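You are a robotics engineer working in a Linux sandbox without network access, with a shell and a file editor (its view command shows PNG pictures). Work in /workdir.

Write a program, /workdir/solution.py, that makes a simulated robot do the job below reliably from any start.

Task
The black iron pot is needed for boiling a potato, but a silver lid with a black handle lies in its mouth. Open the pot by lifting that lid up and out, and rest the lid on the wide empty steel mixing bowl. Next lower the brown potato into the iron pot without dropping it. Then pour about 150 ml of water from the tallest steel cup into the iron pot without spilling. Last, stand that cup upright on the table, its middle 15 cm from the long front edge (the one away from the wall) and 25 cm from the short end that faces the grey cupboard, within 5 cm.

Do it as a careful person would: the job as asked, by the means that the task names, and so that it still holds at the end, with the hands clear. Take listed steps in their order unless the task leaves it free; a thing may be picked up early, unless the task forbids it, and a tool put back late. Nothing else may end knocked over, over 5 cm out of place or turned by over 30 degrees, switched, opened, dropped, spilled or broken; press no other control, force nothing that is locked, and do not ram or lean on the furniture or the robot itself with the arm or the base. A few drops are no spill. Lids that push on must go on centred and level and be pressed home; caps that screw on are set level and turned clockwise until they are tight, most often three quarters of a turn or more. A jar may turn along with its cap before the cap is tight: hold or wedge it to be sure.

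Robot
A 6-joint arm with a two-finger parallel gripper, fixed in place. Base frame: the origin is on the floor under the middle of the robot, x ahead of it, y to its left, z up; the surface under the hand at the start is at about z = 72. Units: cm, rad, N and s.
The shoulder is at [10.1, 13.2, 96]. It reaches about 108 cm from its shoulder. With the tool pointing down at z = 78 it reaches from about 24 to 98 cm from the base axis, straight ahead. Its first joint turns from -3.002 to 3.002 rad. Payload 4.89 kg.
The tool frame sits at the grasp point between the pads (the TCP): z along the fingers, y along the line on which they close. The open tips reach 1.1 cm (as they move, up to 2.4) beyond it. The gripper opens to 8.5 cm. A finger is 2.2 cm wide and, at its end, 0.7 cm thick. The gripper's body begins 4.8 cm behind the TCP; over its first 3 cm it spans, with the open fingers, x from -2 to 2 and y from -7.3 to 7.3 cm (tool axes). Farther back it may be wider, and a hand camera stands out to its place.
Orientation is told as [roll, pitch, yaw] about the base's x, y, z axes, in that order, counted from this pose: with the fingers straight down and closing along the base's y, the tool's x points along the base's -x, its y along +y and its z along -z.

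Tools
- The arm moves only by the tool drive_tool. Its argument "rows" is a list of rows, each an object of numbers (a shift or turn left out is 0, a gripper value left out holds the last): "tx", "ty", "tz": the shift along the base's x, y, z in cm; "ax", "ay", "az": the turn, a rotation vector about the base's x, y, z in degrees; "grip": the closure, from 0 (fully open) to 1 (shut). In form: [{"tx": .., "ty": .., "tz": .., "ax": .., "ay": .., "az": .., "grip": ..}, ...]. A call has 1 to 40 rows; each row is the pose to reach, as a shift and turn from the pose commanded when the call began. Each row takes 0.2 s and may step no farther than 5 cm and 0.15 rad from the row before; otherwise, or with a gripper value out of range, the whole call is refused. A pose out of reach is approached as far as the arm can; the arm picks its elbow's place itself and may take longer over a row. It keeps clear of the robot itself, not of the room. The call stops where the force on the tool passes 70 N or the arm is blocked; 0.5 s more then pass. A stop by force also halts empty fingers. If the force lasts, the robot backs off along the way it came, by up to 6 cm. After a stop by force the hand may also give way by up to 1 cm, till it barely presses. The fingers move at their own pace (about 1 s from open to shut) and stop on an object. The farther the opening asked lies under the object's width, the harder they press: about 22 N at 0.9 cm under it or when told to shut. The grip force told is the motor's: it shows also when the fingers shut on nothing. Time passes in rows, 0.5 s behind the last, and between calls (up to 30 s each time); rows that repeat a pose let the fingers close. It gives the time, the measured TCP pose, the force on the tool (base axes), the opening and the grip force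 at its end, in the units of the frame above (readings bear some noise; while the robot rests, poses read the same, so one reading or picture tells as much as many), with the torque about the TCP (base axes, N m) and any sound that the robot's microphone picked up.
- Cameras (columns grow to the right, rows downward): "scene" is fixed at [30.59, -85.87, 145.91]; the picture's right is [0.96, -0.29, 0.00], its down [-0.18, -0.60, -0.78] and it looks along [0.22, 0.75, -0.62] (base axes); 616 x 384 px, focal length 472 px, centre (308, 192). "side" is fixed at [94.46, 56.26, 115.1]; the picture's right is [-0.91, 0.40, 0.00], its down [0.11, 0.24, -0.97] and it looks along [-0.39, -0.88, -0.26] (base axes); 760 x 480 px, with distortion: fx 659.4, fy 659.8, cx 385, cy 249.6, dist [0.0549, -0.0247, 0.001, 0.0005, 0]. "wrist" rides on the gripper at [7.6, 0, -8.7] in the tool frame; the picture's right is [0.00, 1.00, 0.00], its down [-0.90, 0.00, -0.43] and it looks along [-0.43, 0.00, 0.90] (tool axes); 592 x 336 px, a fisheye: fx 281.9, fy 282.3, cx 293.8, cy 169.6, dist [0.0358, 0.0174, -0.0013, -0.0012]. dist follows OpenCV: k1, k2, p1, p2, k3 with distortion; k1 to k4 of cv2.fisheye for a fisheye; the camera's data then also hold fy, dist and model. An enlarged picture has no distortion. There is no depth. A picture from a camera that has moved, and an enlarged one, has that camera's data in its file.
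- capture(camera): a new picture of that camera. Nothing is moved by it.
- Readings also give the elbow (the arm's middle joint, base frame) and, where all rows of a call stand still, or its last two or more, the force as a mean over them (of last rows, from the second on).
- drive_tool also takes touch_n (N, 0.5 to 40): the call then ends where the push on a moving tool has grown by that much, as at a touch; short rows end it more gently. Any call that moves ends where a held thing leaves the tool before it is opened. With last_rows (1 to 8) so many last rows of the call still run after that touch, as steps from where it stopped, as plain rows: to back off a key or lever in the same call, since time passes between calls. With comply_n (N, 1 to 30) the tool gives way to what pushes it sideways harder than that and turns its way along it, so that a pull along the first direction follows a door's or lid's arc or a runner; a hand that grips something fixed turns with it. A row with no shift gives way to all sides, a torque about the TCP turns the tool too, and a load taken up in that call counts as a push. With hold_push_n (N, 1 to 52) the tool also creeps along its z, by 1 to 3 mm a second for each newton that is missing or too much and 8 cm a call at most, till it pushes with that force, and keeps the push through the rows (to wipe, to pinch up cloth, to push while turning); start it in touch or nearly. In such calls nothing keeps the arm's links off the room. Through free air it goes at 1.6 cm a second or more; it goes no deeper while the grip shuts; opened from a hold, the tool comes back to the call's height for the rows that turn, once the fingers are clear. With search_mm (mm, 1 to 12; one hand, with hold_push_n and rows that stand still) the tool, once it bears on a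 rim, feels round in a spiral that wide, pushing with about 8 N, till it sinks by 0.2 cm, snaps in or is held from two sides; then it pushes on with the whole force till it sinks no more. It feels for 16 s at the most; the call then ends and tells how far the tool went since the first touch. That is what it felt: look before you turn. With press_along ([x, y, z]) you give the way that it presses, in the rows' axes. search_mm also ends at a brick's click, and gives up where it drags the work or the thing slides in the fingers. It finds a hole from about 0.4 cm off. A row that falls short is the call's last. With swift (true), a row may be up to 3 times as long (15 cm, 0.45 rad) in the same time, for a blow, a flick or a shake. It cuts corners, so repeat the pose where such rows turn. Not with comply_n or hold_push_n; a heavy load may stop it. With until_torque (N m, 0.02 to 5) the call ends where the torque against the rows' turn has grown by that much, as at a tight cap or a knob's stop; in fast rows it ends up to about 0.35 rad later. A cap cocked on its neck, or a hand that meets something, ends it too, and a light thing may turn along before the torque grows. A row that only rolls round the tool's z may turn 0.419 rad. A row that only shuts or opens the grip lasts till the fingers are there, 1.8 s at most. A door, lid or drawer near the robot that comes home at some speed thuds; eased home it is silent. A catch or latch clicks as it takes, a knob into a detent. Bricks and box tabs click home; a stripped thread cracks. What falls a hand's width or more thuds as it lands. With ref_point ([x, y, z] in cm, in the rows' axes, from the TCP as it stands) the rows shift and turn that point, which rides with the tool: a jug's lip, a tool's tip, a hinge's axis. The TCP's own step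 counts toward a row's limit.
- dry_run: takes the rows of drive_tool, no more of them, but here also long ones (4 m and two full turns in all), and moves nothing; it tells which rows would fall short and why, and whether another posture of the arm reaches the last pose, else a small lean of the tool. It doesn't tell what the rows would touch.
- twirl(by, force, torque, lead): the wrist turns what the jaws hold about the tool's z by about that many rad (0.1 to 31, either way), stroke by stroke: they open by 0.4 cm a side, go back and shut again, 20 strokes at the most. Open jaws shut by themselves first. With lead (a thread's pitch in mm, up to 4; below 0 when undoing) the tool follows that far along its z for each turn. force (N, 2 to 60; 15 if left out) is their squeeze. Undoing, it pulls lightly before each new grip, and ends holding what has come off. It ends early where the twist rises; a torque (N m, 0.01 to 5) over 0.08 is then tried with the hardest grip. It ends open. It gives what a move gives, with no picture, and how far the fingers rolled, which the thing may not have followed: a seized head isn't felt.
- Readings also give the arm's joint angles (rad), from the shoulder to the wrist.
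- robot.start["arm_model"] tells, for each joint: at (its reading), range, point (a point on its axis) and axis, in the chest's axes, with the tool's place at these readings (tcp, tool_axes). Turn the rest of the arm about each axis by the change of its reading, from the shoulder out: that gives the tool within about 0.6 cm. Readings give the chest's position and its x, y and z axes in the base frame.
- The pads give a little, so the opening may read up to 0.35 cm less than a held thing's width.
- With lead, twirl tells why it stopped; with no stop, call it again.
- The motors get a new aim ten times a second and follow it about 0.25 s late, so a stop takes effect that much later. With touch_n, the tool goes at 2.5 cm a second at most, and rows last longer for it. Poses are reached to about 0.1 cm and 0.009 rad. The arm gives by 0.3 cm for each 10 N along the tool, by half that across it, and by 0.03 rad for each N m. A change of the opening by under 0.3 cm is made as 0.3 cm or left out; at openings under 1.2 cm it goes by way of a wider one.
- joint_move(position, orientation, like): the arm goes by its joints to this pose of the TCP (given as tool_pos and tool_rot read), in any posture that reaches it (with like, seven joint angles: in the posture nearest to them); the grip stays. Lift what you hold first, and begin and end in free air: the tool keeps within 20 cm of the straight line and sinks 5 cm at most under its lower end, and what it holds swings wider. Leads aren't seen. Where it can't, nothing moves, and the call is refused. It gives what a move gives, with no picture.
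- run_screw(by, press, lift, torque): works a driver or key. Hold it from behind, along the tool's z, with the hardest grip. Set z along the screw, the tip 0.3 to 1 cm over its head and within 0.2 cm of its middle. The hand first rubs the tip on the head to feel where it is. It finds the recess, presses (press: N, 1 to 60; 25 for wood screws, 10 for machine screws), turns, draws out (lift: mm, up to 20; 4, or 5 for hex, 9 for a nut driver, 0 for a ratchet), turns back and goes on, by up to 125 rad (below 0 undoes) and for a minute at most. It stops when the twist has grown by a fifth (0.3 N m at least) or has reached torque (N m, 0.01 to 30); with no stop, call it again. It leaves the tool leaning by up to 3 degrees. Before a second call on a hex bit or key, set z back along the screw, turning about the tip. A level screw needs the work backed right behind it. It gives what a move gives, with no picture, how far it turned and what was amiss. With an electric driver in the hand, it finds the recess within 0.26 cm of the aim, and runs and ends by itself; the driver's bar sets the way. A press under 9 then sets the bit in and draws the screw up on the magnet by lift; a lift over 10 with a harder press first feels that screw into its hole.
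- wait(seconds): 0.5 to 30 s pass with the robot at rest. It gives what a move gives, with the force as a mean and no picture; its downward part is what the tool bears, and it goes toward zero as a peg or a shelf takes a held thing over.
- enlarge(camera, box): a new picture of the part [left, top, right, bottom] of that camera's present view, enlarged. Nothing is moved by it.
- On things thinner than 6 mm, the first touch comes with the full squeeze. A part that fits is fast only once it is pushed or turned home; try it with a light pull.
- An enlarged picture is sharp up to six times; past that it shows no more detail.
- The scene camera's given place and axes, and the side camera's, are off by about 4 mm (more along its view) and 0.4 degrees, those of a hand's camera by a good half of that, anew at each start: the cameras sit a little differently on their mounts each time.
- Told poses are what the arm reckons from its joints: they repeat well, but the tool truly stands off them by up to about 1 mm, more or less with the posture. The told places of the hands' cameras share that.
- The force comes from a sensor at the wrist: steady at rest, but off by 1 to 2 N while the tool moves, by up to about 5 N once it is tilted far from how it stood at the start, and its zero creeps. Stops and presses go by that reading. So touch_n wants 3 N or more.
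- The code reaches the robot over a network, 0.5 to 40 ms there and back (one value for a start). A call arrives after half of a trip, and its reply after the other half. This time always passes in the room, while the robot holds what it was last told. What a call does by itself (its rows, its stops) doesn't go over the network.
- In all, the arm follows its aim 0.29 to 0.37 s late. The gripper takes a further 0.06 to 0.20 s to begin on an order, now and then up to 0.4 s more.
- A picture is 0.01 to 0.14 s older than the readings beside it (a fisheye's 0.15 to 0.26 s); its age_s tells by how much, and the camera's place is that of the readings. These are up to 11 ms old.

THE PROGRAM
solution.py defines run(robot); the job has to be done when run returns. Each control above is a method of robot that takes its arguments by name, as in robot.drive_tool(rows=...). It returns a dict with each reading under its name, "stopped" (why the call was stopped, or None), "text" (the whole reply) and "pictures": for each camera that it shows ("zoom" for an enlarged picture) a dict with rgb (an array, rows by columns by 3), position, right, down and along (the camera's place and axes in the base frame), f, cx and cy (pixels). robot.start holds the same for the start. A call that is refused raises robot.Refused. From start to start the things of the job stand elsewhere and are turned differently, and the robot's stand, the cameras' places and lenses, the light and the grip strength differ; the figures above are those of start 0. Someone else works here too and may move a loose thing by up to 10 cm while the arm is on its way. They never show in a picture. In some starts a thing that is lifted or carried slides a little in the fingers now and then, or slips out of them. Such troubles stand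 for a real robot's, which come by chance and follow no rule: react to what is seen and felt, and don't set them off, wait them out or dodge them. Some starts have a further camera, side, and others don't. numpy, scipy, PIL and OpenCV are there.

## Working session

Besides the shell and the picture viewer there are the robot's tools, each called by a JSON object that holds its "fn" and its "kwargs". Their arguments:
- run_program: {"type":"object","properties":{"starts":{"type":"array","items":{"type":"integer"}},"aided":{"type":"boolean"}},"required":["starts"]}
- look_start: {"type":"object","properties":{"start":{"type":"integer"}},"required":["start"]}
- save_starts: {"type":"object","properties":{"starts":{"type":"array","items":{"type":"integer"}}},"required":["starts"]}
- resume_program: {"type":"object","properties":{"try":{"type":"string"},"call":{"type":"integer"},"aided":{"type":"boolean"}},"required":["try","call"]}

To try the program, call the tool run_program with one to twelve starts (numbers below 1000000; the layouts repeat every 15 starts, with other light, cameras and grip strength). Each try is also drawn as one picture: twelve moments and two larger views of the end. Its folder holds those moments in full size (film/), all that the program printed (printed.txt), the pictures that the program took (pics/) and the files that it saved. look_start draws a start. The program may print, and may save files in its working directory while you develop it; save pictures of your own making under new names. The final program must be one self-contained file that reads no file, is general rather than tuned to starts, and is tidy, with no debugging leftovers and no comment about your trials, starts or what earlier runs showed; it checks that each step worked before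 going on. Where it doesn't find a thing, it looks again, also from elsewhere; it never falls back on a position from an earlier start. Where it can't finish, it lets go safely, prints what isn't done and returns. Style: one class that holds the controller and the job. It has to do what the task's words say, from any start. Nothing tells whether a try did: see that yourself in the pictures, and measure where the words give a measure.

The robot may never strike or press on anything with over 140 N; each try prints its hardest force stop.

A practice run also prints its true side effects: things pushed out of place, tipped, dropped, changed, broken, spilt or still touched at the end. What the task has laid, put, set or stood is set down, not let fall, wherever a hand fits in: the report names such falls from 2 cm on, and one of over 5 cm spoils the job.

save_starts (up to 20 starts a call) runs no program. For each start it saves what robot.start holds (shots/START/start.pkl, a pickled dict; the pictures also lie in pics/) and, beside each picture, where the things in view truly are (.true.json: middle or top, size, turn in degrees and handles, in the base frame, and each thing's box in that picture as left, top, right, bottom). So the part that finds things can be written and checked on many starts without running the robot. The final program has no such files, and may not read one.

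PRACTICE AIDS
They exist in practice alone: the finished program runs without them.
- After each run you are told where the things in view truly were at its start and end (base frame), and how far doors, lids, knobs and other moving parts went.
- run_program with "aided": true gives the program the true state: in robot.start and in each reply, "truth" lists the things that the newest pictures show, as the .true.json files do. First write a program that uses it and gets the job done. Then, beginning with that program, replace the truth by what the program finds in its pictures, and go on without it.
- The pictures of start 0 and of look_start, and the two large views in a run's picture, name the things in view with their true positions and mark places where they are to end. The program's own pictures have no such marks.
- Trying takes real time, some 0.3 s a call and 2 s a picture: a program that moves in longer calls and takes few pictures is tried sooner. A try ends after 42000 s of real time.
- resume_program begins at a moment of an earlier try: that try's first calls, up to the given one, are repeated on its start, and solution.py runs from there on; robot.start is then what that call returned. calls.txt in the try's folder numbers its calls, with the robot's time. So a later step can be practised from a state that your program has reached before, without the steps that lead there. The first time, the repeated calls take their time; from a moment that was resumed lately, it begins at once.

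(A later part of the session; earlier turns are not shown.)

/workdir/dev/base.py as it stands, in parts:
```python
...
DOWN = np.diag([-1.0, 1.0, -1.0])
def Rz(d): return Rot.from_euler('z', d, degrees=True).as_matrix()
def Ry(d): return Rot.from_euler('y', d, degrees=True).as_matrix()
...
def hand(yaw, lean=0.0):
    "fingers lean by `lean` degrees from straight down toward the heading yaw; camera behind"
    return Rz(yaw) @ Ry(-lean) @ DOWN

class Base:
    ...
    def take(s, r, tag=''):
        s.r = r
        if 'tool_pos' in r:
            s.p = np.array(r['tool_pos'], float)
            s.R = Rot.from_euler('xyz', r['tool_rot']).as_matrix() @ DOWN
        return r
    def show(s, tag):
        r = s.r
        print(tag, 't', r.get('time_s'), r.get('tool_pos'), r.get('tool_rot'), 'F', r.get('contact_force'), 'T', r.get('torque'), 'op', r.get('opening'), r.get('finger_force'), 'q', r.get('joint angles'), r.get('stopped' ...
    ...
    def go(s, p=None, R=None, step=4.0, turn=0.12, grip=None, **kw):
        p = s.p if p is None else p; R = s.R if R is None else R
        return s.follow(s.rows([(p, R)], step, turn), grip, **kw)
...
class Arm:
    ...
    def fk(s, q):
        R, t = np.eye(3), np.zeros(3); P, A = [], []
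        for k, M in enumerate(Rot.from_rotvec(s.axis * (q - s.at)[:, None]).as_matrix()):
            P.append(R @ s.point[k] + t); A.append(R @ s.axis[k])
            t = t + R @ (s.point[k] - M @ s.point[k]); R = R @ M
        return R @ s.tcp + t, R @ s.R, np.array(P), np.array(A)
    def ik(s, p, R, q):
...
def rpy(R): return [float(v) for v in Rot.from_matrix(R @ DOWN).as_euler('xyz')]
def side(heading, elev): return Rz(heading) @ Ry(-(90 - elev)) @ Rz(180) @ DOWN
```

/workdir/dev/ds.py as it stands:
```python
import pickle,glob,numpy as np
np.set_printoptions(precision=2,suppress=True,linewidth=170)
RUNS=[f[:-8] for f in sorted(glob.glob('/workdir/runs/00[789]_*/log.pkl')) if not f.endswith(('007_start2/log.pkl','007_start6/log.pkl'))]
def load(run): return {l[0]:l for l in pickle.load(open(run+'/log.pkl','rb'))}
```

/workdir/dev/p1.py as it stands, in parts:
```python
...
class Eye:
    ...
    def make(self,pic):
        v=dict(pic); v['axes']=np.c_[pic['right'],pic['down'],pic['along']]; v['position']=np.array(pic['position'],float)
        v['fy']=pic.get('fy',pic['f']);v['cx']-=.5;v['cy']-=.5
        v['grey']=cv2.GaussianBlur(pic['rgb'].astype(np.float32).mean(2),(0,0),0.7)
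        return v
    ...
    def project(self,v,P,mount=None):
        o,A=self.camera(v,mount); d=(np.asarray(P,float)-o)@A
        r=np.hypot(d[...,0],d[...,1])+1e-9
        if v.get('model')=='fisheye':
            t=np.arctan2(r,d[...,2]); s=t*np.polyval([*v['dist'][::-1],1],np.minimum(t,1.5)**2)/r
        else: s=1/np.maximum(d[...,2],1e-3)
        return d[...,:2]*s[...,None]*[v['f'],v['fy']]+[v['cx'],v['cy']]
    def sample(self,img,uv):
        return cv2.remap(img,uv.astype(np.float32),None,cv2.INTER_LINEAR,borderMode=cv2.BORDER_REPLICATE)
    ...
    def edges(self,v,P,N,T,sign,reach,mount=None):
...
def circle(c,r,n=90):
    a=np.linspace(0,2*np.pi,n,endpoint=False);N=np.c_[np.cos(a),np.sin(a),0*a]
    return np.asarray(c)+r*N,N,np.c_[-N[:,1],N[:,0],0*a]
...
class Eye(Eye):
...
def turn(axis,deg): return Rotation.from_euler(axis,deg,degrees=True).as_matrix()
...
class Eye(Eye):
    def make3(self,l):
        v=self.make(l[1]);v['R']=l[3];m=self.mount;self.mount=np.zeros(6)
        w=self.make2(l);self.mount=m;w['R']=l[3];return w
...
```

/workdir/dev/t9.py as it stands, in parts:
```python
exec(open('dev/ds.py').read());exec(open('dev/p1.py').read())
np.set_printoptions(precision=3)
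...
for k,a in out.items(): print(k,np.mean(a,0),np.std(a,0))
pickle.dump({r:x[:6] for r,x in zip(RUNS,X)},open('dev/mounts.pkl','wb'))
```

View /workdir/pics/m.png

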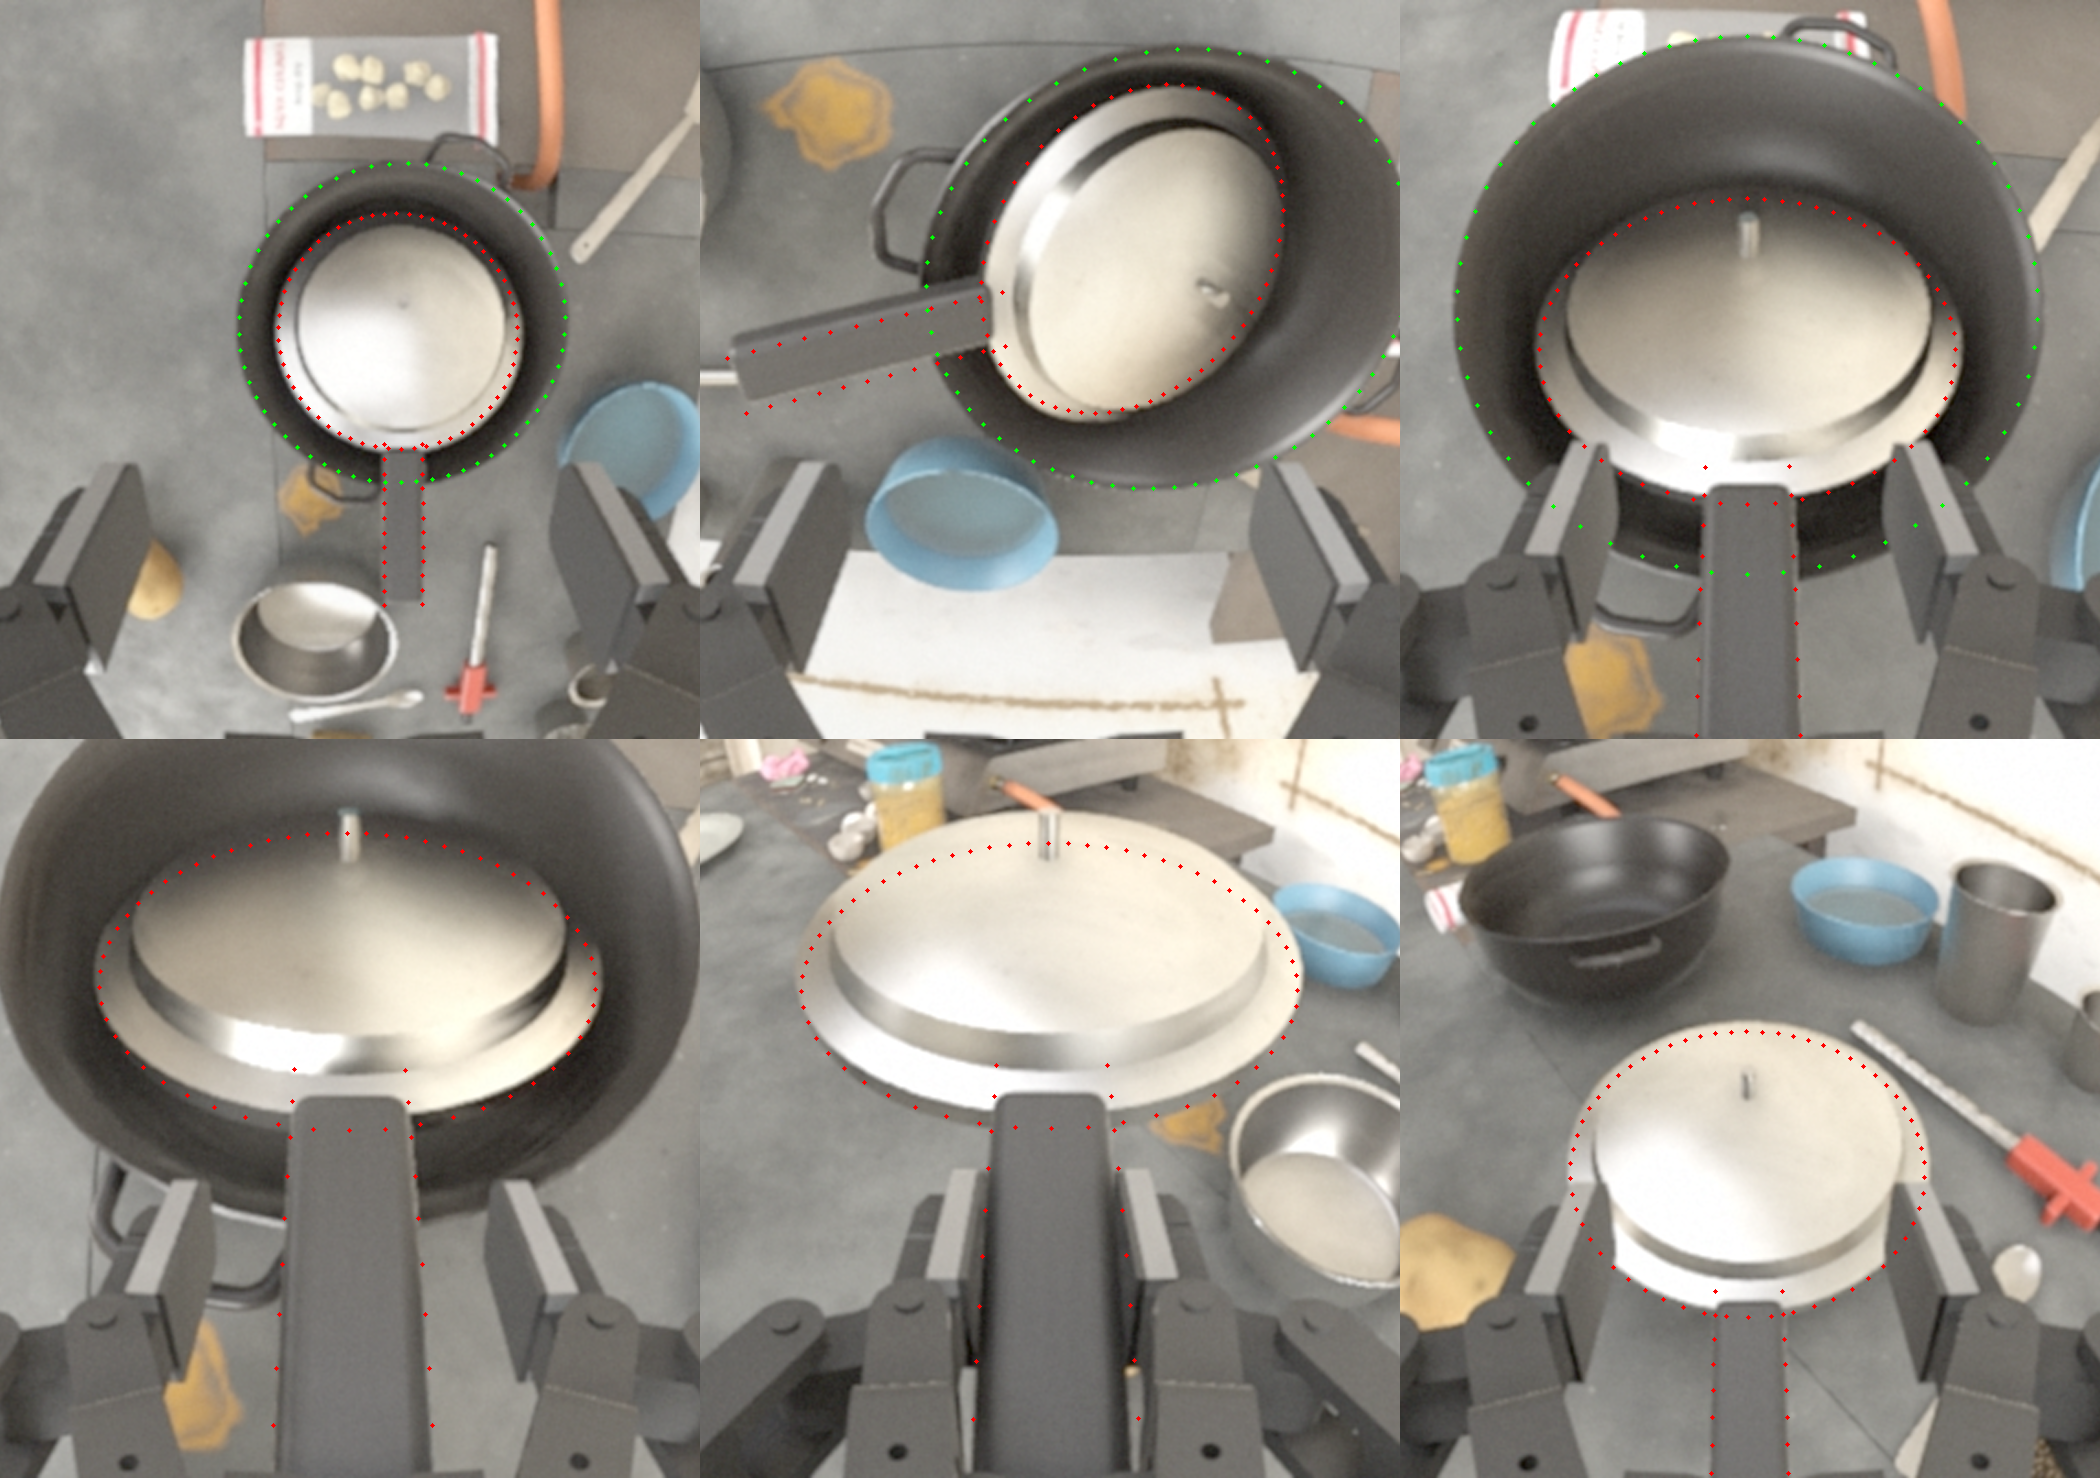

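```bash
cd /workdir && cat > dev/t11.py <<'EOF'
exec(open('dev/ds.py').read());exec(open('dev/p1.py').read())
np.set_printoptions(precision=3)
M=pickle.load(open('dev/mounts.pkl','rb'));E=Eye()
def line(p,q,n,nrm):
    P=np.linspace(p,q,n);N=np.tile(nrm,(n,1)).astype(float);return P,N,np.c_[-N[:,1],N[:,0],0*N[:,0]]
def lid(g):
    r1,n1,r2,n2,r3,n3,w,nh,a0,a1=g
    parts=[(circle([0,0,n1],r1,72),0),(circle([0,0,n2],r2,48),0),(circle([0,0,n3],r3,48),0),(line([9.5,w,nh],[19,w,nh],20,[0,1,0]),0),(line([9.5,-w,nh],[19,-w,nh],20,[0,-1,0]),0),(line([a0,-.9,nh+.3],[a0,.9,nh+.3],5,[-1,0,0]),1),(line([a1,-.9,nh],[a1,.9,nh],5,[1,0,0]),0)]
    return [np.concatenate([p[0][i] for p in parts]) for i in range(3)]+[np.concatenate([[p[1]]*len(p[0][0]) for p in parts]),np.concatenate([[i]*len(p[0][0]) for i,p in enumerate(parts)])]
g=np.array([8.85,.45,7.35,.9,7.1,1.85,1.3,1.7,8.5,19.5]);D=[]
for run,m in M.items():
    L=load(run)
    for tags in (('V2','V4','L0','L1','L2','L3'),('L9','P0','C0')):
        tags=[t for t in tags if t in L];k=L[tags[0]][4]['lid'];R=turn('z',k['yaw'])@turn('y',-k['tilt']);c=np.array(k['centre'])-R@[5.35,0,2.2]
        D.append(([E.make3(L[t]) for t in tags],m,c,R))
X=np.zeros((len(D),6));SIG=np.r_[[.05]*3,[.008]*3]
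def world(g,x,c,R):
    P,N,T,sg,part=lid(g);R=Rotation.from_rotvec(x[3:]).as_matrix()@R;return P@R.T+c+x[:3],N@R.T,T@R.T,sg,part,P,R
for reach in (.4,.3,.25,.2,.15,.15):
    O=[]
    for (V,m,c,R),x in zip(D,X):
        obs=[];W,N,T,sg,part,P,R2=world(g,x,c,R)
        for v in V:
            uv,n,s,ok=E.edges(v,W,N,T,sg,reach,m);e=(v['position']-c)@R2;q=P+(e-P)*((g[5]+.05-P[:,2])/(e[2]-P[:,2]))[:,None]
            ok&=~((part<2)&(np.hypot(q[:,0],q[:,1])<g[4]+.2))&~((part<3)&(P[:,0]>0)&(abs(P[:,1])<1.8)&(part==0))
            if True: ok&=~((part==2)&((P[:,:2]@e[:2])<0)&(e[2]<1.0*np.hypot(*e[:2])))
            obs.append((uv,n,s,ok))
        O.append(obs)
    def res1(g,x,i):
        V,m,c,R=D[i];W=world(g,x,c,R)[0];return np.concatenate([(((E.project(v,W,m)-uv)*n).sum(1)/s)[ok] for v,(uv,n,s,ok) in zip(V,O[i])])
    G=len(g)
    for it in range(3):
        H=np.zeros((G+X.size,)*2);b=np.zeros(G+X.size)
        for i,x in enumerate(X):
            r=res1(g,x,i);p=np.r_[g,x];J=np.array([(res1(*np.split(p+1e-4*e,[G]),i)-r)/1e-4 for e in np.eye(G+6)]).T
            w=1/(1+(r/.05)**2)/.05**2/20;idx=np.r_[0:G,G+6*i:G+6+6*i]
            H[np.ix_(idx,idx)]+=J.T@(J*w[:,None]);b[idx]+=J.T@(r*w)
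        pr=np.r_[np.full(G,1e-3),np.tile(1/SIG**2,len(X))];d=np.linalg.solve(H+np.diag(pr),-b-pr*np.r_[np.zeros(G),X.ravel()])
        g=g+d[:G];X=X+d[G:].reshape(X.shape)
    print(reach,g)
print(X[::2].mean(0),X[1::2].mean(0),X.std(0))
part=lid(g)[4];pp=np.concatenate([part[o[3]] for ob in O for o in ob]);rr=np.concatenate([res1(g,x,i) for i,x in enumerate(X)])
print([(k,(pp==k).sum(),np.median(abs(rr[pp==k])).round(3)) for k in range(7)])
# pot rim, water circle, table corner
obs=[];pg=np.array([10.95,80.6])
for reach in (.5,.3,.2):
    obs=[]
    for run,m in M.items():
        L=load(run)
        for t in ('V4','L0','L2','P5','P6'):
            v=E.make3(L[t]);c=L[t][4]['pot']['centre'][:2];P,N,T=circle([*c,pg[1]],pg[0]);obs.append((v,m,c,*E.edges(v,P,N,T,np.ones(len(P)),reach,m)))
    s=least_squares(lambda g:np.concatenate([(((E.project(v,circle([*c,g[1]],g[0])[0],m)-uv)*n).sum(1)/s)[ok] for v,m,c,uv,n,s,ok in obs]),pg,loss='cauchy',f_scale=.04);pg=s.x
print('pot',pg,np.median(abs(s.fun)))
for run,m in M.items():
    L=load(run)
    if 'C1z' not in L: continue
    c=np.array(L['C1'][4]['cup']['centre'][:2]);V=[E.make3(L[t]) for t in ('C1z','C2z','C3')]
    zs=np.arange(76.5,80,.05);sc=[-np.median(np.diff(E.sample(V[0]['grey'],E.project(V[0],np.array([circle([*c,z],r)[0] for r in (3.86-.055*(82.83-z)+d for d in (-.08,.08))]),m)),axis=0)) for z in zs]
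    z=zs[np.argmax(sc)];w=np.array([3.86-.055*(82.83-z),z,0,0])
    for reach in (.3,.2,.12):
        P,N,T=circle([*(c+w[2:]),w[1]],w[0]);ob=[E.edges(v,P,N,T,-np.ones(len(P)),reach,m) for v in V]
        for o in ob[1:]: o[3][N@[.93,-.37,0]<0]=False
        s=least_squares(lambda g:np.concatenate([(((E.project(v,circle([*(c+g[2:]),g[1]],g[0])[0],m)-uv)*n).sum(1)/s)[ok] for v,(uv,n,s,ok) in zip(V,ob)]),w,loss='cauchy',f_scale=.03);w=s.x
    print('water',w,np.median(abs(s.fun)).round(3),'slope',((3.861-w[0])/(82.833-w[1])).round(4))
EOF
time python3 dev/t11.py
cat > dev/t12.py <<'EOF'
exec(open('dev/base.py').read())
np.set_printoptions(precision=2,suppress=True,linewidth=160)
A=Arm(pickle.load(open('shots/0/start.pkl','rb')))
def test(p0,R0,s0,p1,R1,s1):
    p0,p1=np.array(p0,float),np.array(p1,float);q0=A.ik(p0,R0,s0);q1=A.ik(p1,R1,s1);F=[A.fk(q0+(q1-q0)*t) for t in np.linspace(0,1,30)];P=np.array([f[0] for f in F])
    d=p1-p0;t=np.clip((P-p0)@d/(d@d+1e-9),0,1);print(q0,q1,'dev',np.linalg.norm(P-p0-t[:,None]*d,axis=1).max().round(1),'sink',(min(p0[2],p1[2])-P[:,2].min()).round(1))
test([50,-25,108],hand(-20,20),[-.6,.1,1.6,1.7,1.57,0],[70,-22,104],side(-22,25),[-.6,.5,1.6,0,-1.57,0])
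for h0,h1,e in ((55,15,10),(60,10,15),(50,20,10),(60,0,25),(70,-10,25)):
    test([62,-8,104],side(h0,e),[-.9,.5,1.6,1,.7,.3],[66,-12,104],side(h1,e),[-.8,.5,1.6,0,-.7,0])
EOF
python3 dev/t12.py
```

```text
0.4 [ 8.831  0.698  7.319  0.552  7.193  1.946  1.347  1.433  8.476 19.399]
0.3 [ 8.83   0.746  7.488  0.815  7.206  1.965  1.362  1.343  8.569 19.342]
0.25 [ 8.83   0.758  7.551  0.922  7.21   1.971  1.366  1.292  8.676 19.303]
0.2 [ 8.831  0.761  7.571  0.959  7.21   1.975  1.37   1.271  8.702 19.278]
0.15 [ 8.831  0.763  7.578  0.973  7.21   1.975  1.372  1.259  8.705 19.269]
0.15 [ 8.831  0.762  7.58   0.975  7.21   1.976  1.373  1.25   8.703 19.262]
[-0.016 -0.049 -0.007 -0.002 -0.001 -0.002] [-0.008 -0.011  0.027  0.    -0.001  0.   ] [0.041 0.041 0.022 0.002 0.001 0.002]
[(0, np.int64(2962), np.float64(0.024)), (1, np.int64(1352), np.float64(0.021)), (2, np.int64(2273), np.float64(0.026)), (3, np.int64(1161), np.float64(0.04)), (4, np.int64(1057), np.float64(0.055)), (5, np.int64(311), np.float64(0.035)), (6, np.int64(201), np.float64(0.043))]
pot [11.159 80.595] 0.03818265565430222
water [ 3.643 78.63  -0.172 -0.047] 0.009 slope 0.052
water [ 3.604 77.654 -0.022 -0.032] 0.008 slope 0.0497
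water [ 3.607 78.065 -0.117  0.056] 0.008 slope 0.0532
water [ 3.578 77.398 -0.014 -0.036] 0.008 slope 0.0521
water [ 3.659 78.708  0.06  -0.046] 0.008 slope 0.0489
water [ 3.594 77.627 -0.027 -0.011] 0.007 slope 0.0512
water [ 3.608 77.878 -0.002 -0.004] 0.008 slope 0.0511
[-0.87 -0.17  2.    2.14  1.4  -0.49] [-0.6   0.27  1.66 -0.09 -1.37 -0.09] dev 24.1 sink 0.0
[-0.85  0.23  1.91  1.22  0.29  0.63] [-0.79  0.2   1.9   0.19 -0.55 -0.29] dev 4.0 sink 0.0
[-0.83  0.24  1.85  1.26  0.4   0.69] [-0.75  0.18  1.88  0.07 -0.69 -0.33] dev 6.2 sink 0.0
[-0.85  0.17  2.03  1.48  0.23  0.84] [-0.81  0.25  1.85  0.11 -0.44 -0.38] dev 3.1 sink 0.0
[-0.8   0.18  1.88  1.54  0.51  0.98] [-0.65  0.15  1.81 -0.13 -0.99 -0.31] dev 10.7 sink 0.0
[-0.77  0.27  1.72  1.27  0.6   0.75] [-0.56  0.12  1.84 -0.07 -1.22 -0.17] dev 13.0 sink 0.0
real	0m7.017s
user	0m6.005s
sys	0m0.490s
```

```bash
cd /workdir && cat > dev/ex9.py <<'EOF'
def run(robot):
    b = Base(robot)
    print([k for k in robot.start], b.R.T @ (np.array(robot.start['pictures']['wrist']['position']) - b.p), b.R.T @ robot.start['pictures']['wrist']['along'])
    def dry(poses):
        rows = []
        for p, R in poses:
            t = np.array(p) - b.p; a = np.degrees(Rot.from_matrix(R @ b.R.T).as_rotvec())
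            rows.append(dict(zip('tx ty tz ax ay az'.split(), map(float, [*t, *a]))))
        t0 = time.time(); r = robot.dry_run(rows=rows); print(round(time.time() - t0, 1), {k: v for k, v in r.items() if k != 'pictures'})
    b.go([62, -10, 106], side(90, 60))
    dry([([55, -40, 95], side(50, 24)), ([55, -40, 80], side(50, 24))])
    dry([([55, -40, 95], side(50, 24)), ([72, -56, 80], side(80, 24))])
    b.go([62, -10, 104], side(60, 15)); b.show('pre')
    r = b.take(robot.joint_move(position=[66, -12, 104], orientation=rpy(side(10, 15)), like=[-.75, .2, 0, 1.9, .1, -.7, -.3])); b.show('flip'); print(r['text'][:200])
    b.go([66, -22, 100], side(-22, 40)); b.show('C0')
    dry([([49, -2, 93], side(-10, 25)), ([32, -30, 93], side(-65, 25))])
    dry([([66, -6, 90], side(-22, 95))])
    r = robot.wait(seconds=.5); print(list(r))
EOF
cat dev/base.py dev/ex9.py > solution.py
python3 - <<'EOF'
import pickle,numpy as np
exec(open('/workdir/dev/base.py').read())
np.set_printoptions(precision=2,suppress=True,linewidth=160)
for i in range(15):
    S=pickle.load(open(f'/workdir/shots/{i}/start.pkl','rb'));R=Rot.from_euler('xyz',S['tool_rot']).as_matrix()@DOWN;w=S['pictures']['wrist']
    print(i,S['tool_pos'],S['tool_rot'],R.T@(w['position']-np.array(S['tool_pos'])),R.T@w['along'],w['f'],w['model'],w['rgb'].shape)
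EOF
```

```text
0 [60.82, -3.19, 106.25] [0.0, 0.002, 0.0] [ 7.6  -0.04 -8.72] [-0.43 -0.    0.9 ] 281.9 fisheye (336, 592, 3)
1 [58.18, 6.92, 108.54] [0.0, 0.002, 0.0] [ 7.6   0.03 -8.7 ] [-0.43  0.    0.9 ] 281.9 fisheye (336, 592, 3)
2 [40.46, -42.82, 112.69] [-0.002, 0.0, 0.0] [ 7.56 -0.01 -8.69] [-0.43 -0.    0.9 ] 281.9 fisheye (336, 592, 3)
3 [33.02, -49.13, 111.66] [0.0, 0.0, 0.0] [ 7.57  0.   -8.71] [-0.43  0.    0.9 ] 281.9 fisheye (336, 592, 3)
4 [50.09, -22.6, 104.89] [-0.002, 0.0, 0.0] [ 7.56 -0.03 -8.72] [-0.43 -0.    0.9 ] 281.9 fisheye (336, 592, 3)
5 [47.22, -10.44, 104.29] [0.0, 0.0, -0.001] [ 7.53 -0.04 -8.71] [-0.43  0.    0.9 ] 281.9 fisheye (336, 592, 3)
6 [50.28, -28.62, 113.92] [0.0, 0.0, 0.0] [ 7.58  0.   -8.67] [-0.43 -0.    0.9 ] 281.9 fisheye (336, 592, 3)
7 [45.31, -41.24, 112.07] [0.0, 0.0, 0.0] [ 7.6   0.04 -8.67] [-0.43  0.    0.9 ] 281.9 fisheye (336, 592, 3)
8 [62.2, -12.28, 111.66] [0.0, 0.0, 0.0] [ 7.55  0.01 -8.7 ] [-0.43 -0.    0.9 ] 281.9 fisheye (336, 592, 3)
9 [40.07, -50.15, 103.96] [0.0, 0.0, 0.0] [ 7.56  0.03 -8.69] [-0.43 -0.    0.9 ] 281.9 fisheye (336, 592, 3)
10 [51.76, -22.81, 113.46] [0.0, 0.0, 0.0] [ 7.55  0.01 -8.7 ] [-0.43  0.    0.9 ] 281.9 fisheye (336, 592, 3)
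11 [48.0, 23.14, 104.74] [0.002, -0.002, 0.002] [ 7.55 -0.02 -8.71] [-0.43  0.    0.9 ] 281.9 fisheye (336, 592, 3)
12 [57.52, 0.65, 111.88] [0.0, 0.0, 0.0] [ 7.58  0.03 -8.74] [-0.43  0.    0.9 ] 281.9 fisheye (336, 592, 3)
13 [52.7, 19.01, 109.67] [0.0, 0.0, -0.002] [ 7.56  0.02 -8.73] [-0.43  0.    0.9 ] 281.9 fisheye (336, 592, 3)
14 [58.22, 13.4, 109.81] [0.0, 0.0, -0.001] [ 7.55  0.01 -8.69] [-0.43 -0.    0.9 ] 281.9 fisheye (336, 592, 3)
```

{"fn": "run_program", "kwargs": {"starts": [0], "aided": true}}

```text
start 0: the program ran to its end; ended at 11 s after 9 calls; force stops 0; side effects: none; picture: runs/011_start0/film.png
truly, at the start (base frame, cm): small cooker lid middle [65.8, -11.1, 80.4], turned -90.0 degrees; steel mixing bowl middle [63.4, -29.7, 75.1], turned -2.0 degrees; potato middle [41.7, -38.3, 74.6], turned 91.0 degrees; black iron pot middle [65.8, -6.5, 76.4], turned -90.0 degrees; steel water cup middle [86.0, -31.0, 77.6], turned -90.0 degrees; cooking table top [58.5, 13.4, 72.0], turned -90.0 degrees; soya chunk middle [61.3, 9.1, 72.9], turned -148.0 degrees; open soya chunk packet middle [63.5, 10.4, 73.4]; soya chunk middle [63.9, 9.6, 72.8], turned 108.0 degrees; soya chunk middle [59.7, 9.9, 72.7], turned -88.0 degrees; soya chunk middle [65.7, 9.8, 72.9], turned 11.0 degrees; soya chunk middle [61.9, 11.8, 72.8], turned -171.0 degrees; soya chunk middle [63.9, 11.7, 72.7], turned 52.0 degrees; blue jar lid middle [64.8, 26.1, 83.8], turned -90.0 degrees; soya chunk middle [68.8, 10.5, 73.0], turned -77.0 degrees; soya chunk middle [67.1, 11.5, 72.8], turned -47.0 degrees
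truly, at the end (base frame, cm): small cooker lid middle [65.8, -11.1, 80.4], turned -90.0 degrees; steel mixing bowl middle [63.4, -29.7, 75.1], turned -2.0 degrees; potato middle [41.7, -38.3, 74.6], turned 91.0 degrees; black iron pot middle [65.8, -6.5, 76.4], turned -90.0 degrees; steel water cup middle [86.0, -31.0, 77.6], turned -90.0 degrees; bowl of soapy water middle [86.0, -18.0, 74.3], turned -90.0 degrees; gas lighter middle [75.0, -38.7, 72.9], turned -90.0 degrees; small oil cup middle [87.0, -42.0, 75.1], turned -90.0 degrees; steel teaspoon middle [62.8, -49.4, 72.2], turned -165.0 degrees; lighter plunger middle [75.0, -50.8, 72.9], slid to -0.0 (shut 0.0, open 1.2); open soya chunk packet middle [63.5, 10.4, 73.4]; scrubbing brush middle [61.0, -56.0, 73.7], turned -10.0 degrees; cooktop cord middle [106.8, -4.9, 92.2]
truly, parts that move: lighter plunger slides from 0 (shut) to 12 (open) mm: -0 at the start, -0 to -0 on the way, -0 at the end
oes with the tool turned by [0.105, -0.244, -0.017] rad about the base axes)', 'truth': [{'name': 'small cooker lid', 'centre': [65.8, -11.1, 80.4], 'size': [28.3, 17.6, 4.4], 'yaw': -90.0, 'tilt': 25, 'foot_top_z': [72.4, 88.4]}, {'name': 'steel mixing bowl', 'centre': [63.4, -29.7, 75.1], 'size': [14.6, 14.6, 6.2], 'yaw': -2.0, 'tilt': 0, 'foot_top_z': [72.0, 78.2]}, {'name': 'potato', 'centre': [41.7, -38.3, 74.6], 'size': [9.1, 6.6, 5.3], 'yaw': 91.0, 'tilt': 0, 'foot_top_z': [72.0, 77.3]}, {'name': 'black iron pot', 'centre': [65.8, -6.5, 76.4], 'size': [26.4, 21.8, 8.8], 'yaw': -90.0, 'tilt': 0, 'foot_top_z': [72.0, 80.8]}, {'name': 'steel water cup', 'centre': [86.0, -31.0, 77.6], 'size': [8.6, 8.6, 11.2], 'yaw': -90.0, 'tilt': 0, 'foot_top_z': [72.0, 83.2]}, {'name': 'cooking table', 'top': [58.5, 13.4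, 72.0], 'size': [147.8, 70.4], 'yaw': -90.0}, {'name': 'bowl of soapy water', 'centre': [86.0, -18.0, 74.3], 'size': [13.2, 13.2, 4.6], 'yaw': -90.0, 'tilt': 0, 'foot_top_z': [72.0, 76.6]}, {'name': 'gas lighter', 'centre': [75.0, -38.7, 72.9], 'size': [21.5, 5.6, 1.8], 'yaw': -90.0, 'tilt': 0, 'foot_top_z': [72.0, 73.8]}, {'name': 'small oil cup', 'centre': [87.0, -42.0, 75.1], 'size': [6.6, 6.6, 6.2], 'yaw': -90.0, 'tilt': 0, 'foot_top_z': [72.0, 78.2]}, {'name': 'steel teaspoon', 'centre': [62.8, -49.4, 72.2], 'size': [14.7, 2.8, 0.7], 'yaw': -165.0, 'tilt': 1, 'foot_top_z': [71.7, 72.8]}, {'name': 'lighter plunger', 'centre': [75.0, -50.8, 72.9], 'handles': [[75.0, -52.0, 72.9]], 'moves': 'slides', 'axis': [0.0, 1.0, 0.0], 'now': -0.0, 'shut_open': [0.0, 1.2]}, {'name': 'soya chunk', 'centre': [61.3, 9.1, 72.9], 'size': [2.0, 2.1, 1.7], 'yaw': -148.0, 'tilt': 13, 'foot_top_z': [71.8, 74.0]}, {'name': 'soya chunk', 'centre': [63.9, 9.6, 72.8], 'size': [2.0, 2.1, 1.7], 'yaw': 108.0, 'tilt': 33, 'foot_top_z': [71.3, 74.3]}, {'name': 'soya chunk', 'centre': [65.7, 9.8, 72.9], 'size': [2.0, 2.1, 1.7], 'yaw': 11.0, 'tilt': 66, 'foot_top_z': [71.3, 74.5]}, {'name': 'open soya chunk packet', 'centre': [63.5, 10.4, 73.4], 'corners': [[73.0, 6.2, 73.3], [73.0, 14.7, 73.1], [54.7, 14.0, 73.9], [54.8, 6.9, 74.0]], 'top_z': 75.8}, {'name': 'soya chunk', 'centre': [68.8, 10.5, 73.0], 'size': [2.0, 2.1, 1.7], 'yaw': -77.0, 'tilt': 12, 'foot_top_z': [71.9, 74.1]}]}
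['stopped', 'text', 'time_s', 'tool_pos', 'tool_rot', 'contact_force', 'mean force', 'torque', 'opening', 'finger_force', 'joint angles', 'elbow', 'chest position', 'chest axes', 'truth', 'pictures']
```

```bash
cd /workdir && sed "s/'truth': .*//" runs/011_start0/printed.txt | cut -c1-900
```

```text
['stopped', 'text', 'time_s', 'tool_pos', 'tool_rot', 'contact_force', 'torque', 'opening', 'finger_force', 'joint angles', 'elbow', 'chest position', 'chest axes', 'truth', 'pictures', 'arm_model'] [ 7.59746483 -0.04       -8.72482253] [-0.42950714 -0.0011      0.90314279]
0.1 {'stopped': None, 'text': 'every row is in reach', 'every row is in reach': '', 
0.1 {'stopped': None, 'text': 'would fall short: row 2 (row 2: joint 3 at its end (1 is at the shoulder); short by 9.8 cm and 0.192 rad; no clear posture reaches the last pose from here)', 'would fall short': 'row 2 (row 2: joint 3 at its end (1 is at the shoulder); short by 9.8 cm and 0.192 rad; no clear posture reaches the last pose from here)', 
pre t 5.8 [61.98, -9.98, 104.05] [0.019, 1.309, -2.081] F [-1.1, -4.2, 0.4] T [0.0, -0.13, 0.18] op 8.52 0.0 q [-0.852, 0.264, 0.0, 1.815, 1.21, 0.412, 0.653] None
flip t 7.9 [65.93, -12.04, 104.01] [-0.004, 1.311, -2.97] F [-1.1, -2.8, -1.4] T [0.05, -0.33, 0.38] op 8.52 0.0 q [-0.75, 0.176, 0.0, 1.885, 0.075, -0.689, -0.328] None
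time_s: 7.9
tool_pos: [65.93, -12.04, 104.01]
tool_rot: [-0.004, 1.311, -2.97]
contact_force: [-1.1, -2.8, -1.4]
torque: [0.05, -0.33, 0.38]
opening: 8.52
finger_force: 0.0
joint angles: [-0.75, 0.176
C0 t 9.7 [66.02, -21.92, 100.02] [-0.002, 0.873, 2.756] F [-0.8, -0.2, -1.3] T [-0.06, -0.23, 0.06] op 8.52 0.1 q [-0.637, 0.311, 0.0, 1.606, -0.367, -1.377, -0.164] None
0.2 {'stopped': None, 'text': "would fall short: row 2 (row 2: the arm would meet the robot's body; short by 19.9 cm and 0.593 rad; another posture of the arm reaches the last pose)", 'would fall short': "row 2 (row 2: the arm would meet the robot's body; short by 19.9 cm and 0.593 rad; another posture of the arm reaches the last pose)", 
0.1 {'stopped': None, 'text': 'would fall short: row 1 (row 1: joint 4 at its end (1 is at the shoulder); short by 4.3 cm and 0.227 rad; no clear posture reaches the last pose from here; it does with the tool turned by [0.105, -0.244, -0.017] rad about the base axes)', 'would fall short': 'row 1 (row 1: joint 4 at its end (1 is at the shoulder); short by 4.3 cm and 0.227 rad; no clear posture reaches the last pose from here; it does with the tool turned by [0.105, -0.244, -0.017] rad about the base axes)', 
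['stopped', 'text', 'time_s', 'tool_pos', 'tool_rot', 'contact_force', 'mean force', 'torque', 'opening', 'finger_force', 'joint angles', 'elbow', 'chest position', 'chest axes', 'truth', 'pictures']
```

```bash
cd /workdir && cat > dev/t13.py <<'EOF'
exec(open('dev/base.py').read())
np.set_printoptions(precision=2,suppress=True,linewidth=170)
A=Arm(pickle.load(open('shots/0/start.pkl','rb')))
H=np.array([(0,s*y,z,r) for s in(-1,1) for y,z,r in((4.3,.3,1.2),(4.6,-1.7,1.3),(5.4,-4.2,1.8),(4,-6.5,2))]+[(0,0,-8,3),(-4.2,0,-9.4,1.6),(-4.2,0,-11,1.5),(0,0,-13,3.9),(0,0,-18,4.6),(0,0,-24,5.2),(8.3,0,-10,2.6)])
z,x,y=np.meshgrid(np.linspace(-10.58,0,107)[:-1]+.05,np.arange(-4,4.01,.1),np.arange(-4,4.01,.1),indexing='ij');ins=np.hypot(x,y)<3.861+.0512*z
X,Z=x[ins],z[ins]
print([(t,round(((Z*np.cos(np.radians(t))-(X-3.861)*np.sin(np.radians(t)))<0).sum()*.1*.1*10.58/106)) for t in (0,45,50,55,60,64,68,72,76,80,84)])
def pose(h,beta,th,pot,s,zl):
    d=Rz(h+beta)@[1,0,0];T=Rz(h+beta)@Ry(th)@Rz(-h-beta);R=T@side(h,25)
    mouth=np.r_[pot,zl]+s*d-T@(3.86*d);return mouth-T@[0,0,4.33]-.7*R[:,2],R,mouth,T
for h,beta in ((-22,48),(-22,65),(-22,90),(0,40),(20,30),(35,25),(-45,-48),(-60,-30)):
    print('h',h,'beta',beta)
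    for pot in ((60.8,-1.5),(70.8,-6.5)):
        q=np.array([-.6,.5,1.6,0,-1.2,0]);o=[]
        for th in (0,20,40,50,60,70,80,86):
            for zl in np.arange(79,100,.25):
                p,R,m,T=pose(h,beta,th,pot,2.5,zl);S=H[:,:3]@R.T+p;r=H[:,3]
                C=np.array([(3.9+.0512*zz)*np.array([np.cos(a),np.sin(a),0])+[0,0,zz] for zz in np.linspace(-10.9,0,8) for a in np.linspace(0,6.3,24)])@T.T+m
                S=np.r_[S,C];r=np.r_[r,np.zeros(len(C))];rho=np.linalg.norm(S[:,:2]-pot,axis=1)
                cl=np.where(rho>11,S[:,2]-80.8,np.hypot(rho-10.8,np.maximum(S[:,2]-80.8,0)))-r
                if cl.min()>1.5 and C[:,2].min()>79.5: break
            q1=A.ik(p,R,q);q=q if q1 is None else q1;o.append(f'{th}:z{zl:.1f} q4 {q[3]:.2f} q5 {q[4]:.2f}'+('!' if q1 is None else ''))
        print('  ',' | '.join(o))
EOF
python3 dev/t13.py
```

```text
[(0, 429), (45, 260), (50, 232), (55, 197), (60, 156), (64, 124), (68, 94), (72, 66), (76, 42), (80, 22), (84, 6)]
h -22 beta 48
   0:z90.5 q4 0.48 q5 -1.72 | 20:z89.8 q4 0.07 q5 -1.88 | 40:z87.8 q4 -0.27 q5 -2.07 | 50:z86.2 q4 -0.43 q5 -2.16 | 60:z84.5 q4 -0.60 q5 -2.25 | 70:z82.8 q4 -0.77 q5 -2.33 | 80:z81.0 q4 -0.95 q5 -2.41 | 86:z79.8 q4 -1.06 q5 -2.45
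   0:z90.5 q4 0.38 q5 -1.66 | 20:z89.8 q4 -0.01 q5 -1.82 | 40:z87.8 q4 -0.36 q5 -2.02 | 50:z86.2 q4 -0.52 q5 -2.12 | 60:z84.5 q4 -0.69 q5 -2.22 | 70:z82.8 q4 -0.87 q5 -2.32 | 80:z81.0 q4 -1.06 q5 -2.40 | 86:z79.8 q4 -1.19 q5 -2.45
h -22 beta 65
   0:z90.5 q4 0.48 q5 -1.71 | 20:z89.8 q4 0.21 q5 -1.91 | 40:z87.8 q4 0.01 q5 -2.15 | 50:z86.2 q4 -0.07 q5 -2.27 | 60:z84.5 q4 -0.15 q5 -2.39 | 70:z82.8 q4 -0.23 q5 -2.50 | 80:z81.0 q4 -0.32 q5 -2.61 | 86:z79.8 q4 -0.37 q5 -2.68
   0:z90.5 q4 0.38 q5 -1.65 | 20:z89.8 q4 0.13 q5 -1.85 | 40:z87.8 q4 -0.06 q5 -2.08 | 50:z86.2 q4 -0.14 q5 -2.20 | 60:z84.5 q4 -0.20 q5 -2.32 | 70:z82.8 q4 -0.27 q5 -2.44 | 80:z81.0 q4 -0.33 q5 -2.56 | 86:z79.8 q4 -0.36 q5 -2.63
h -22 beta 90
   0:z90.5 q4 0.48 q5 -1.70 | 20:z89.8 q4 0.46 q5 -1.92 | 40:z87.8 q4 0.55 q5 -2.12 | 50:z86.2 q4 0.63 q5 -2.21 | 60:z84.5 q4 0.75 q5 -2.29 | 70:z82.8 q4 0.89 q5 -2.36 | 80:z82.8 q4 1.01 q5 -2.41 | 86:z83.2 q4 1.08 q5 -2.43
   0:z90.5 q4 0.38 q5 -1.65 | 20:z89.8 q4 0.37 q5 -1.85 | 40:z87.8 q4 0.46 q5 -2.03 | 50:z86.2 q4 0.54 q5 -2.12 | 60:z84.5 q4 0.65 q5 -2.19 | 70:z82.8 q4 0.78 q5 -2.25 | 80:z82.8 q4 0.89 q5 -2.29 | 86:z83.2 q4 0.95 q5 -2.31
h 0 beta 40
   0:z90.5 q4 0.45 q5 -1.11 | 20:z89.8 q4 0.06 q5 -1.37 | 40:z87.8 q4 -0.22 q5 -1.69 | 50:z86.2 q4 -0.34 q5 -1.84 | 60:z84.5 q4 -0.46 q5 -1.99 | 70:z82.8 q4 -0.59 q5 -2.13 | 80:z81.0 q4 -0.73 q5 -2.26 | 86:z79.8 q4 -0.81 q5 -2.33
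   0:z90.5 q4 0.34 q5 -1.12 | 20:z89.8 q4 -0.04 q5 -1.36 | 40:z87.8 q4 -0.33 q5 -1.66 | 50:z86.2 q4 -0.45 q5 -1.81 | 60:z84.5 q4 -0.57 q5 -1.96 | 70:z82.8 q4 -0.70 q5 -2.10 | 80:z81.0 q4 -0.84 q5 -2.24 | 86:z79.8 q4 -0.93 q5 -2.32
h 20 beta 30
   0:z90.5 q4 0.18 q5 -0.66 | 20:z89.8 q4 -0.16 q5 -1.00 | 40:z87.8 q4 -0.37 q5 -1.37 | 50:z86.2 q4 -0.45 q5 -1.56 | 60:z84.5 q4 -0.53 q5 -1.75 | 70:z82.8 q4 -0.62 q5 -1.92 | 80:z81.0 q4 -0.72 q5 -2.08 | 86:z79.8 q4 -0.79 q5 -2.17
   0:z90.5 q4 0.09 q5 -0.71 | 20:z89.8 q4 -0.27 q5 -1.02 | 40:z87.8 q4 -0.49 q5 -1.37 | 50:z86.2 q4 -0.58 q5 -1.55 | 60:z84.5 q4 -0.66 q5 -1.73 | 70:z82.8 q4 -0.75 q5 -1.90 | 80:z81.0 q4 -0.86 q5 -2.06 | 86:z79.8 q4 -0.92 q5 -2.16
h 35 beta 25
   0:z90.5 q4 -0.24 q5 -0.48 | 20:z89.8 q4 -0.42 q5 -0.83 | 40:z87.8 q4 -0.52 q5 -1.21 | 50:z86.2 q4 -0.55 q5 -1.41 | 60:z84.5 q4 -0.59 q5 -1.61 | 70:z82.8 q4 -0.64 q5 -1.80 | 80:z81.0 q4 -0.70 q5 -1.98 | 86:z79.8 q4 -0.74 q5 -2.09
   0:z90.5 q4 -0.32 q5 -0.51 | 20:z89.8 q4 -0.54 q5 -0.85 | 40:z87.8 q4 -0.65 q5 -1.22 | 50:z86.2 q4 -0.70 q5 -1.40 | 60:z84.5 q4 -0.74 q5 -1.59 | 70:z82.8 q4 -0.79 q5 -1.78 | 80:z81.0 q4 -0.85 q5 -1.96 | 86:z79.8 q4 -0.89 q5 -2.07
h -45 beta -48
   0:z90.5 q4 0.22 q5 -2.32 | 20:z89.8 q4 -0.02 q5 -2.03 | 40:z87.8 q4 -0.12 q5 -1.69 | 50:z86.2 q4 -0.14 q5 -1.51 | 60:z84.8 q4 -0.15 q5 -1.32 | 70:z82.8 q4 -0.15 q5 -1.14 | 80:z81.0 q4 -0.15 q5 -0.95 | 86:z79.8 q4 -0.15 q5 -0.85
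   0:z90.5 q4 0.16 q5 -2.22 | 20:z89.8 q4 -0.09 q5 -1.96 | 40:z87.8 q4 -0.22 q5 -1.64 | 50:z86.2 q4 -0.25 q5 -1.47 | 60:z84.8 q4 -0.28 q5 -1.30 | 70:z82.8 q4 -0.28 q5 -1.13 | 80:z81.0 q4 -0.29 q5 -0.96 | 86:z79.8 q4 -0.29 q5 -0.86
h -60 beta -30
   0:z90.5 q4 -0.12 q5 -2.57 | 20:z89.8 q4 -0.36 q5 -2.24 | 40:z87.8 q4 -0.46 q5 -1.87 | 50:z86.2 q4 -0.49 q5 -1.67 | 60:z84.5 q4 -0.51 q5 -1.48 | 70:z82.8 q4 -0.53 q5 -1.29 | 80:z81.0 q4 -0.56 q5 -1.11 | 86:z79.8 q4 -0.58 q5 -1.00
   0:z90.5 q4 -0.14 q5 -2.49 | 20:z89.8 q4 -0.43 q5 -2.18 | 40:z87.8 q4 -0.57 q5 -1.83 | 50:z86.2 q4 -0.61 q5 -1.64 | 60:z84.5 q4 -0.65 q5 -1.46 | 70:z82.8 q4 -0.69 q5 -1.28 | 80:z81.0 q4 -0.73 q5 -1.10 | 86:z79.8 q4 -0.76 q5 -1.00
```

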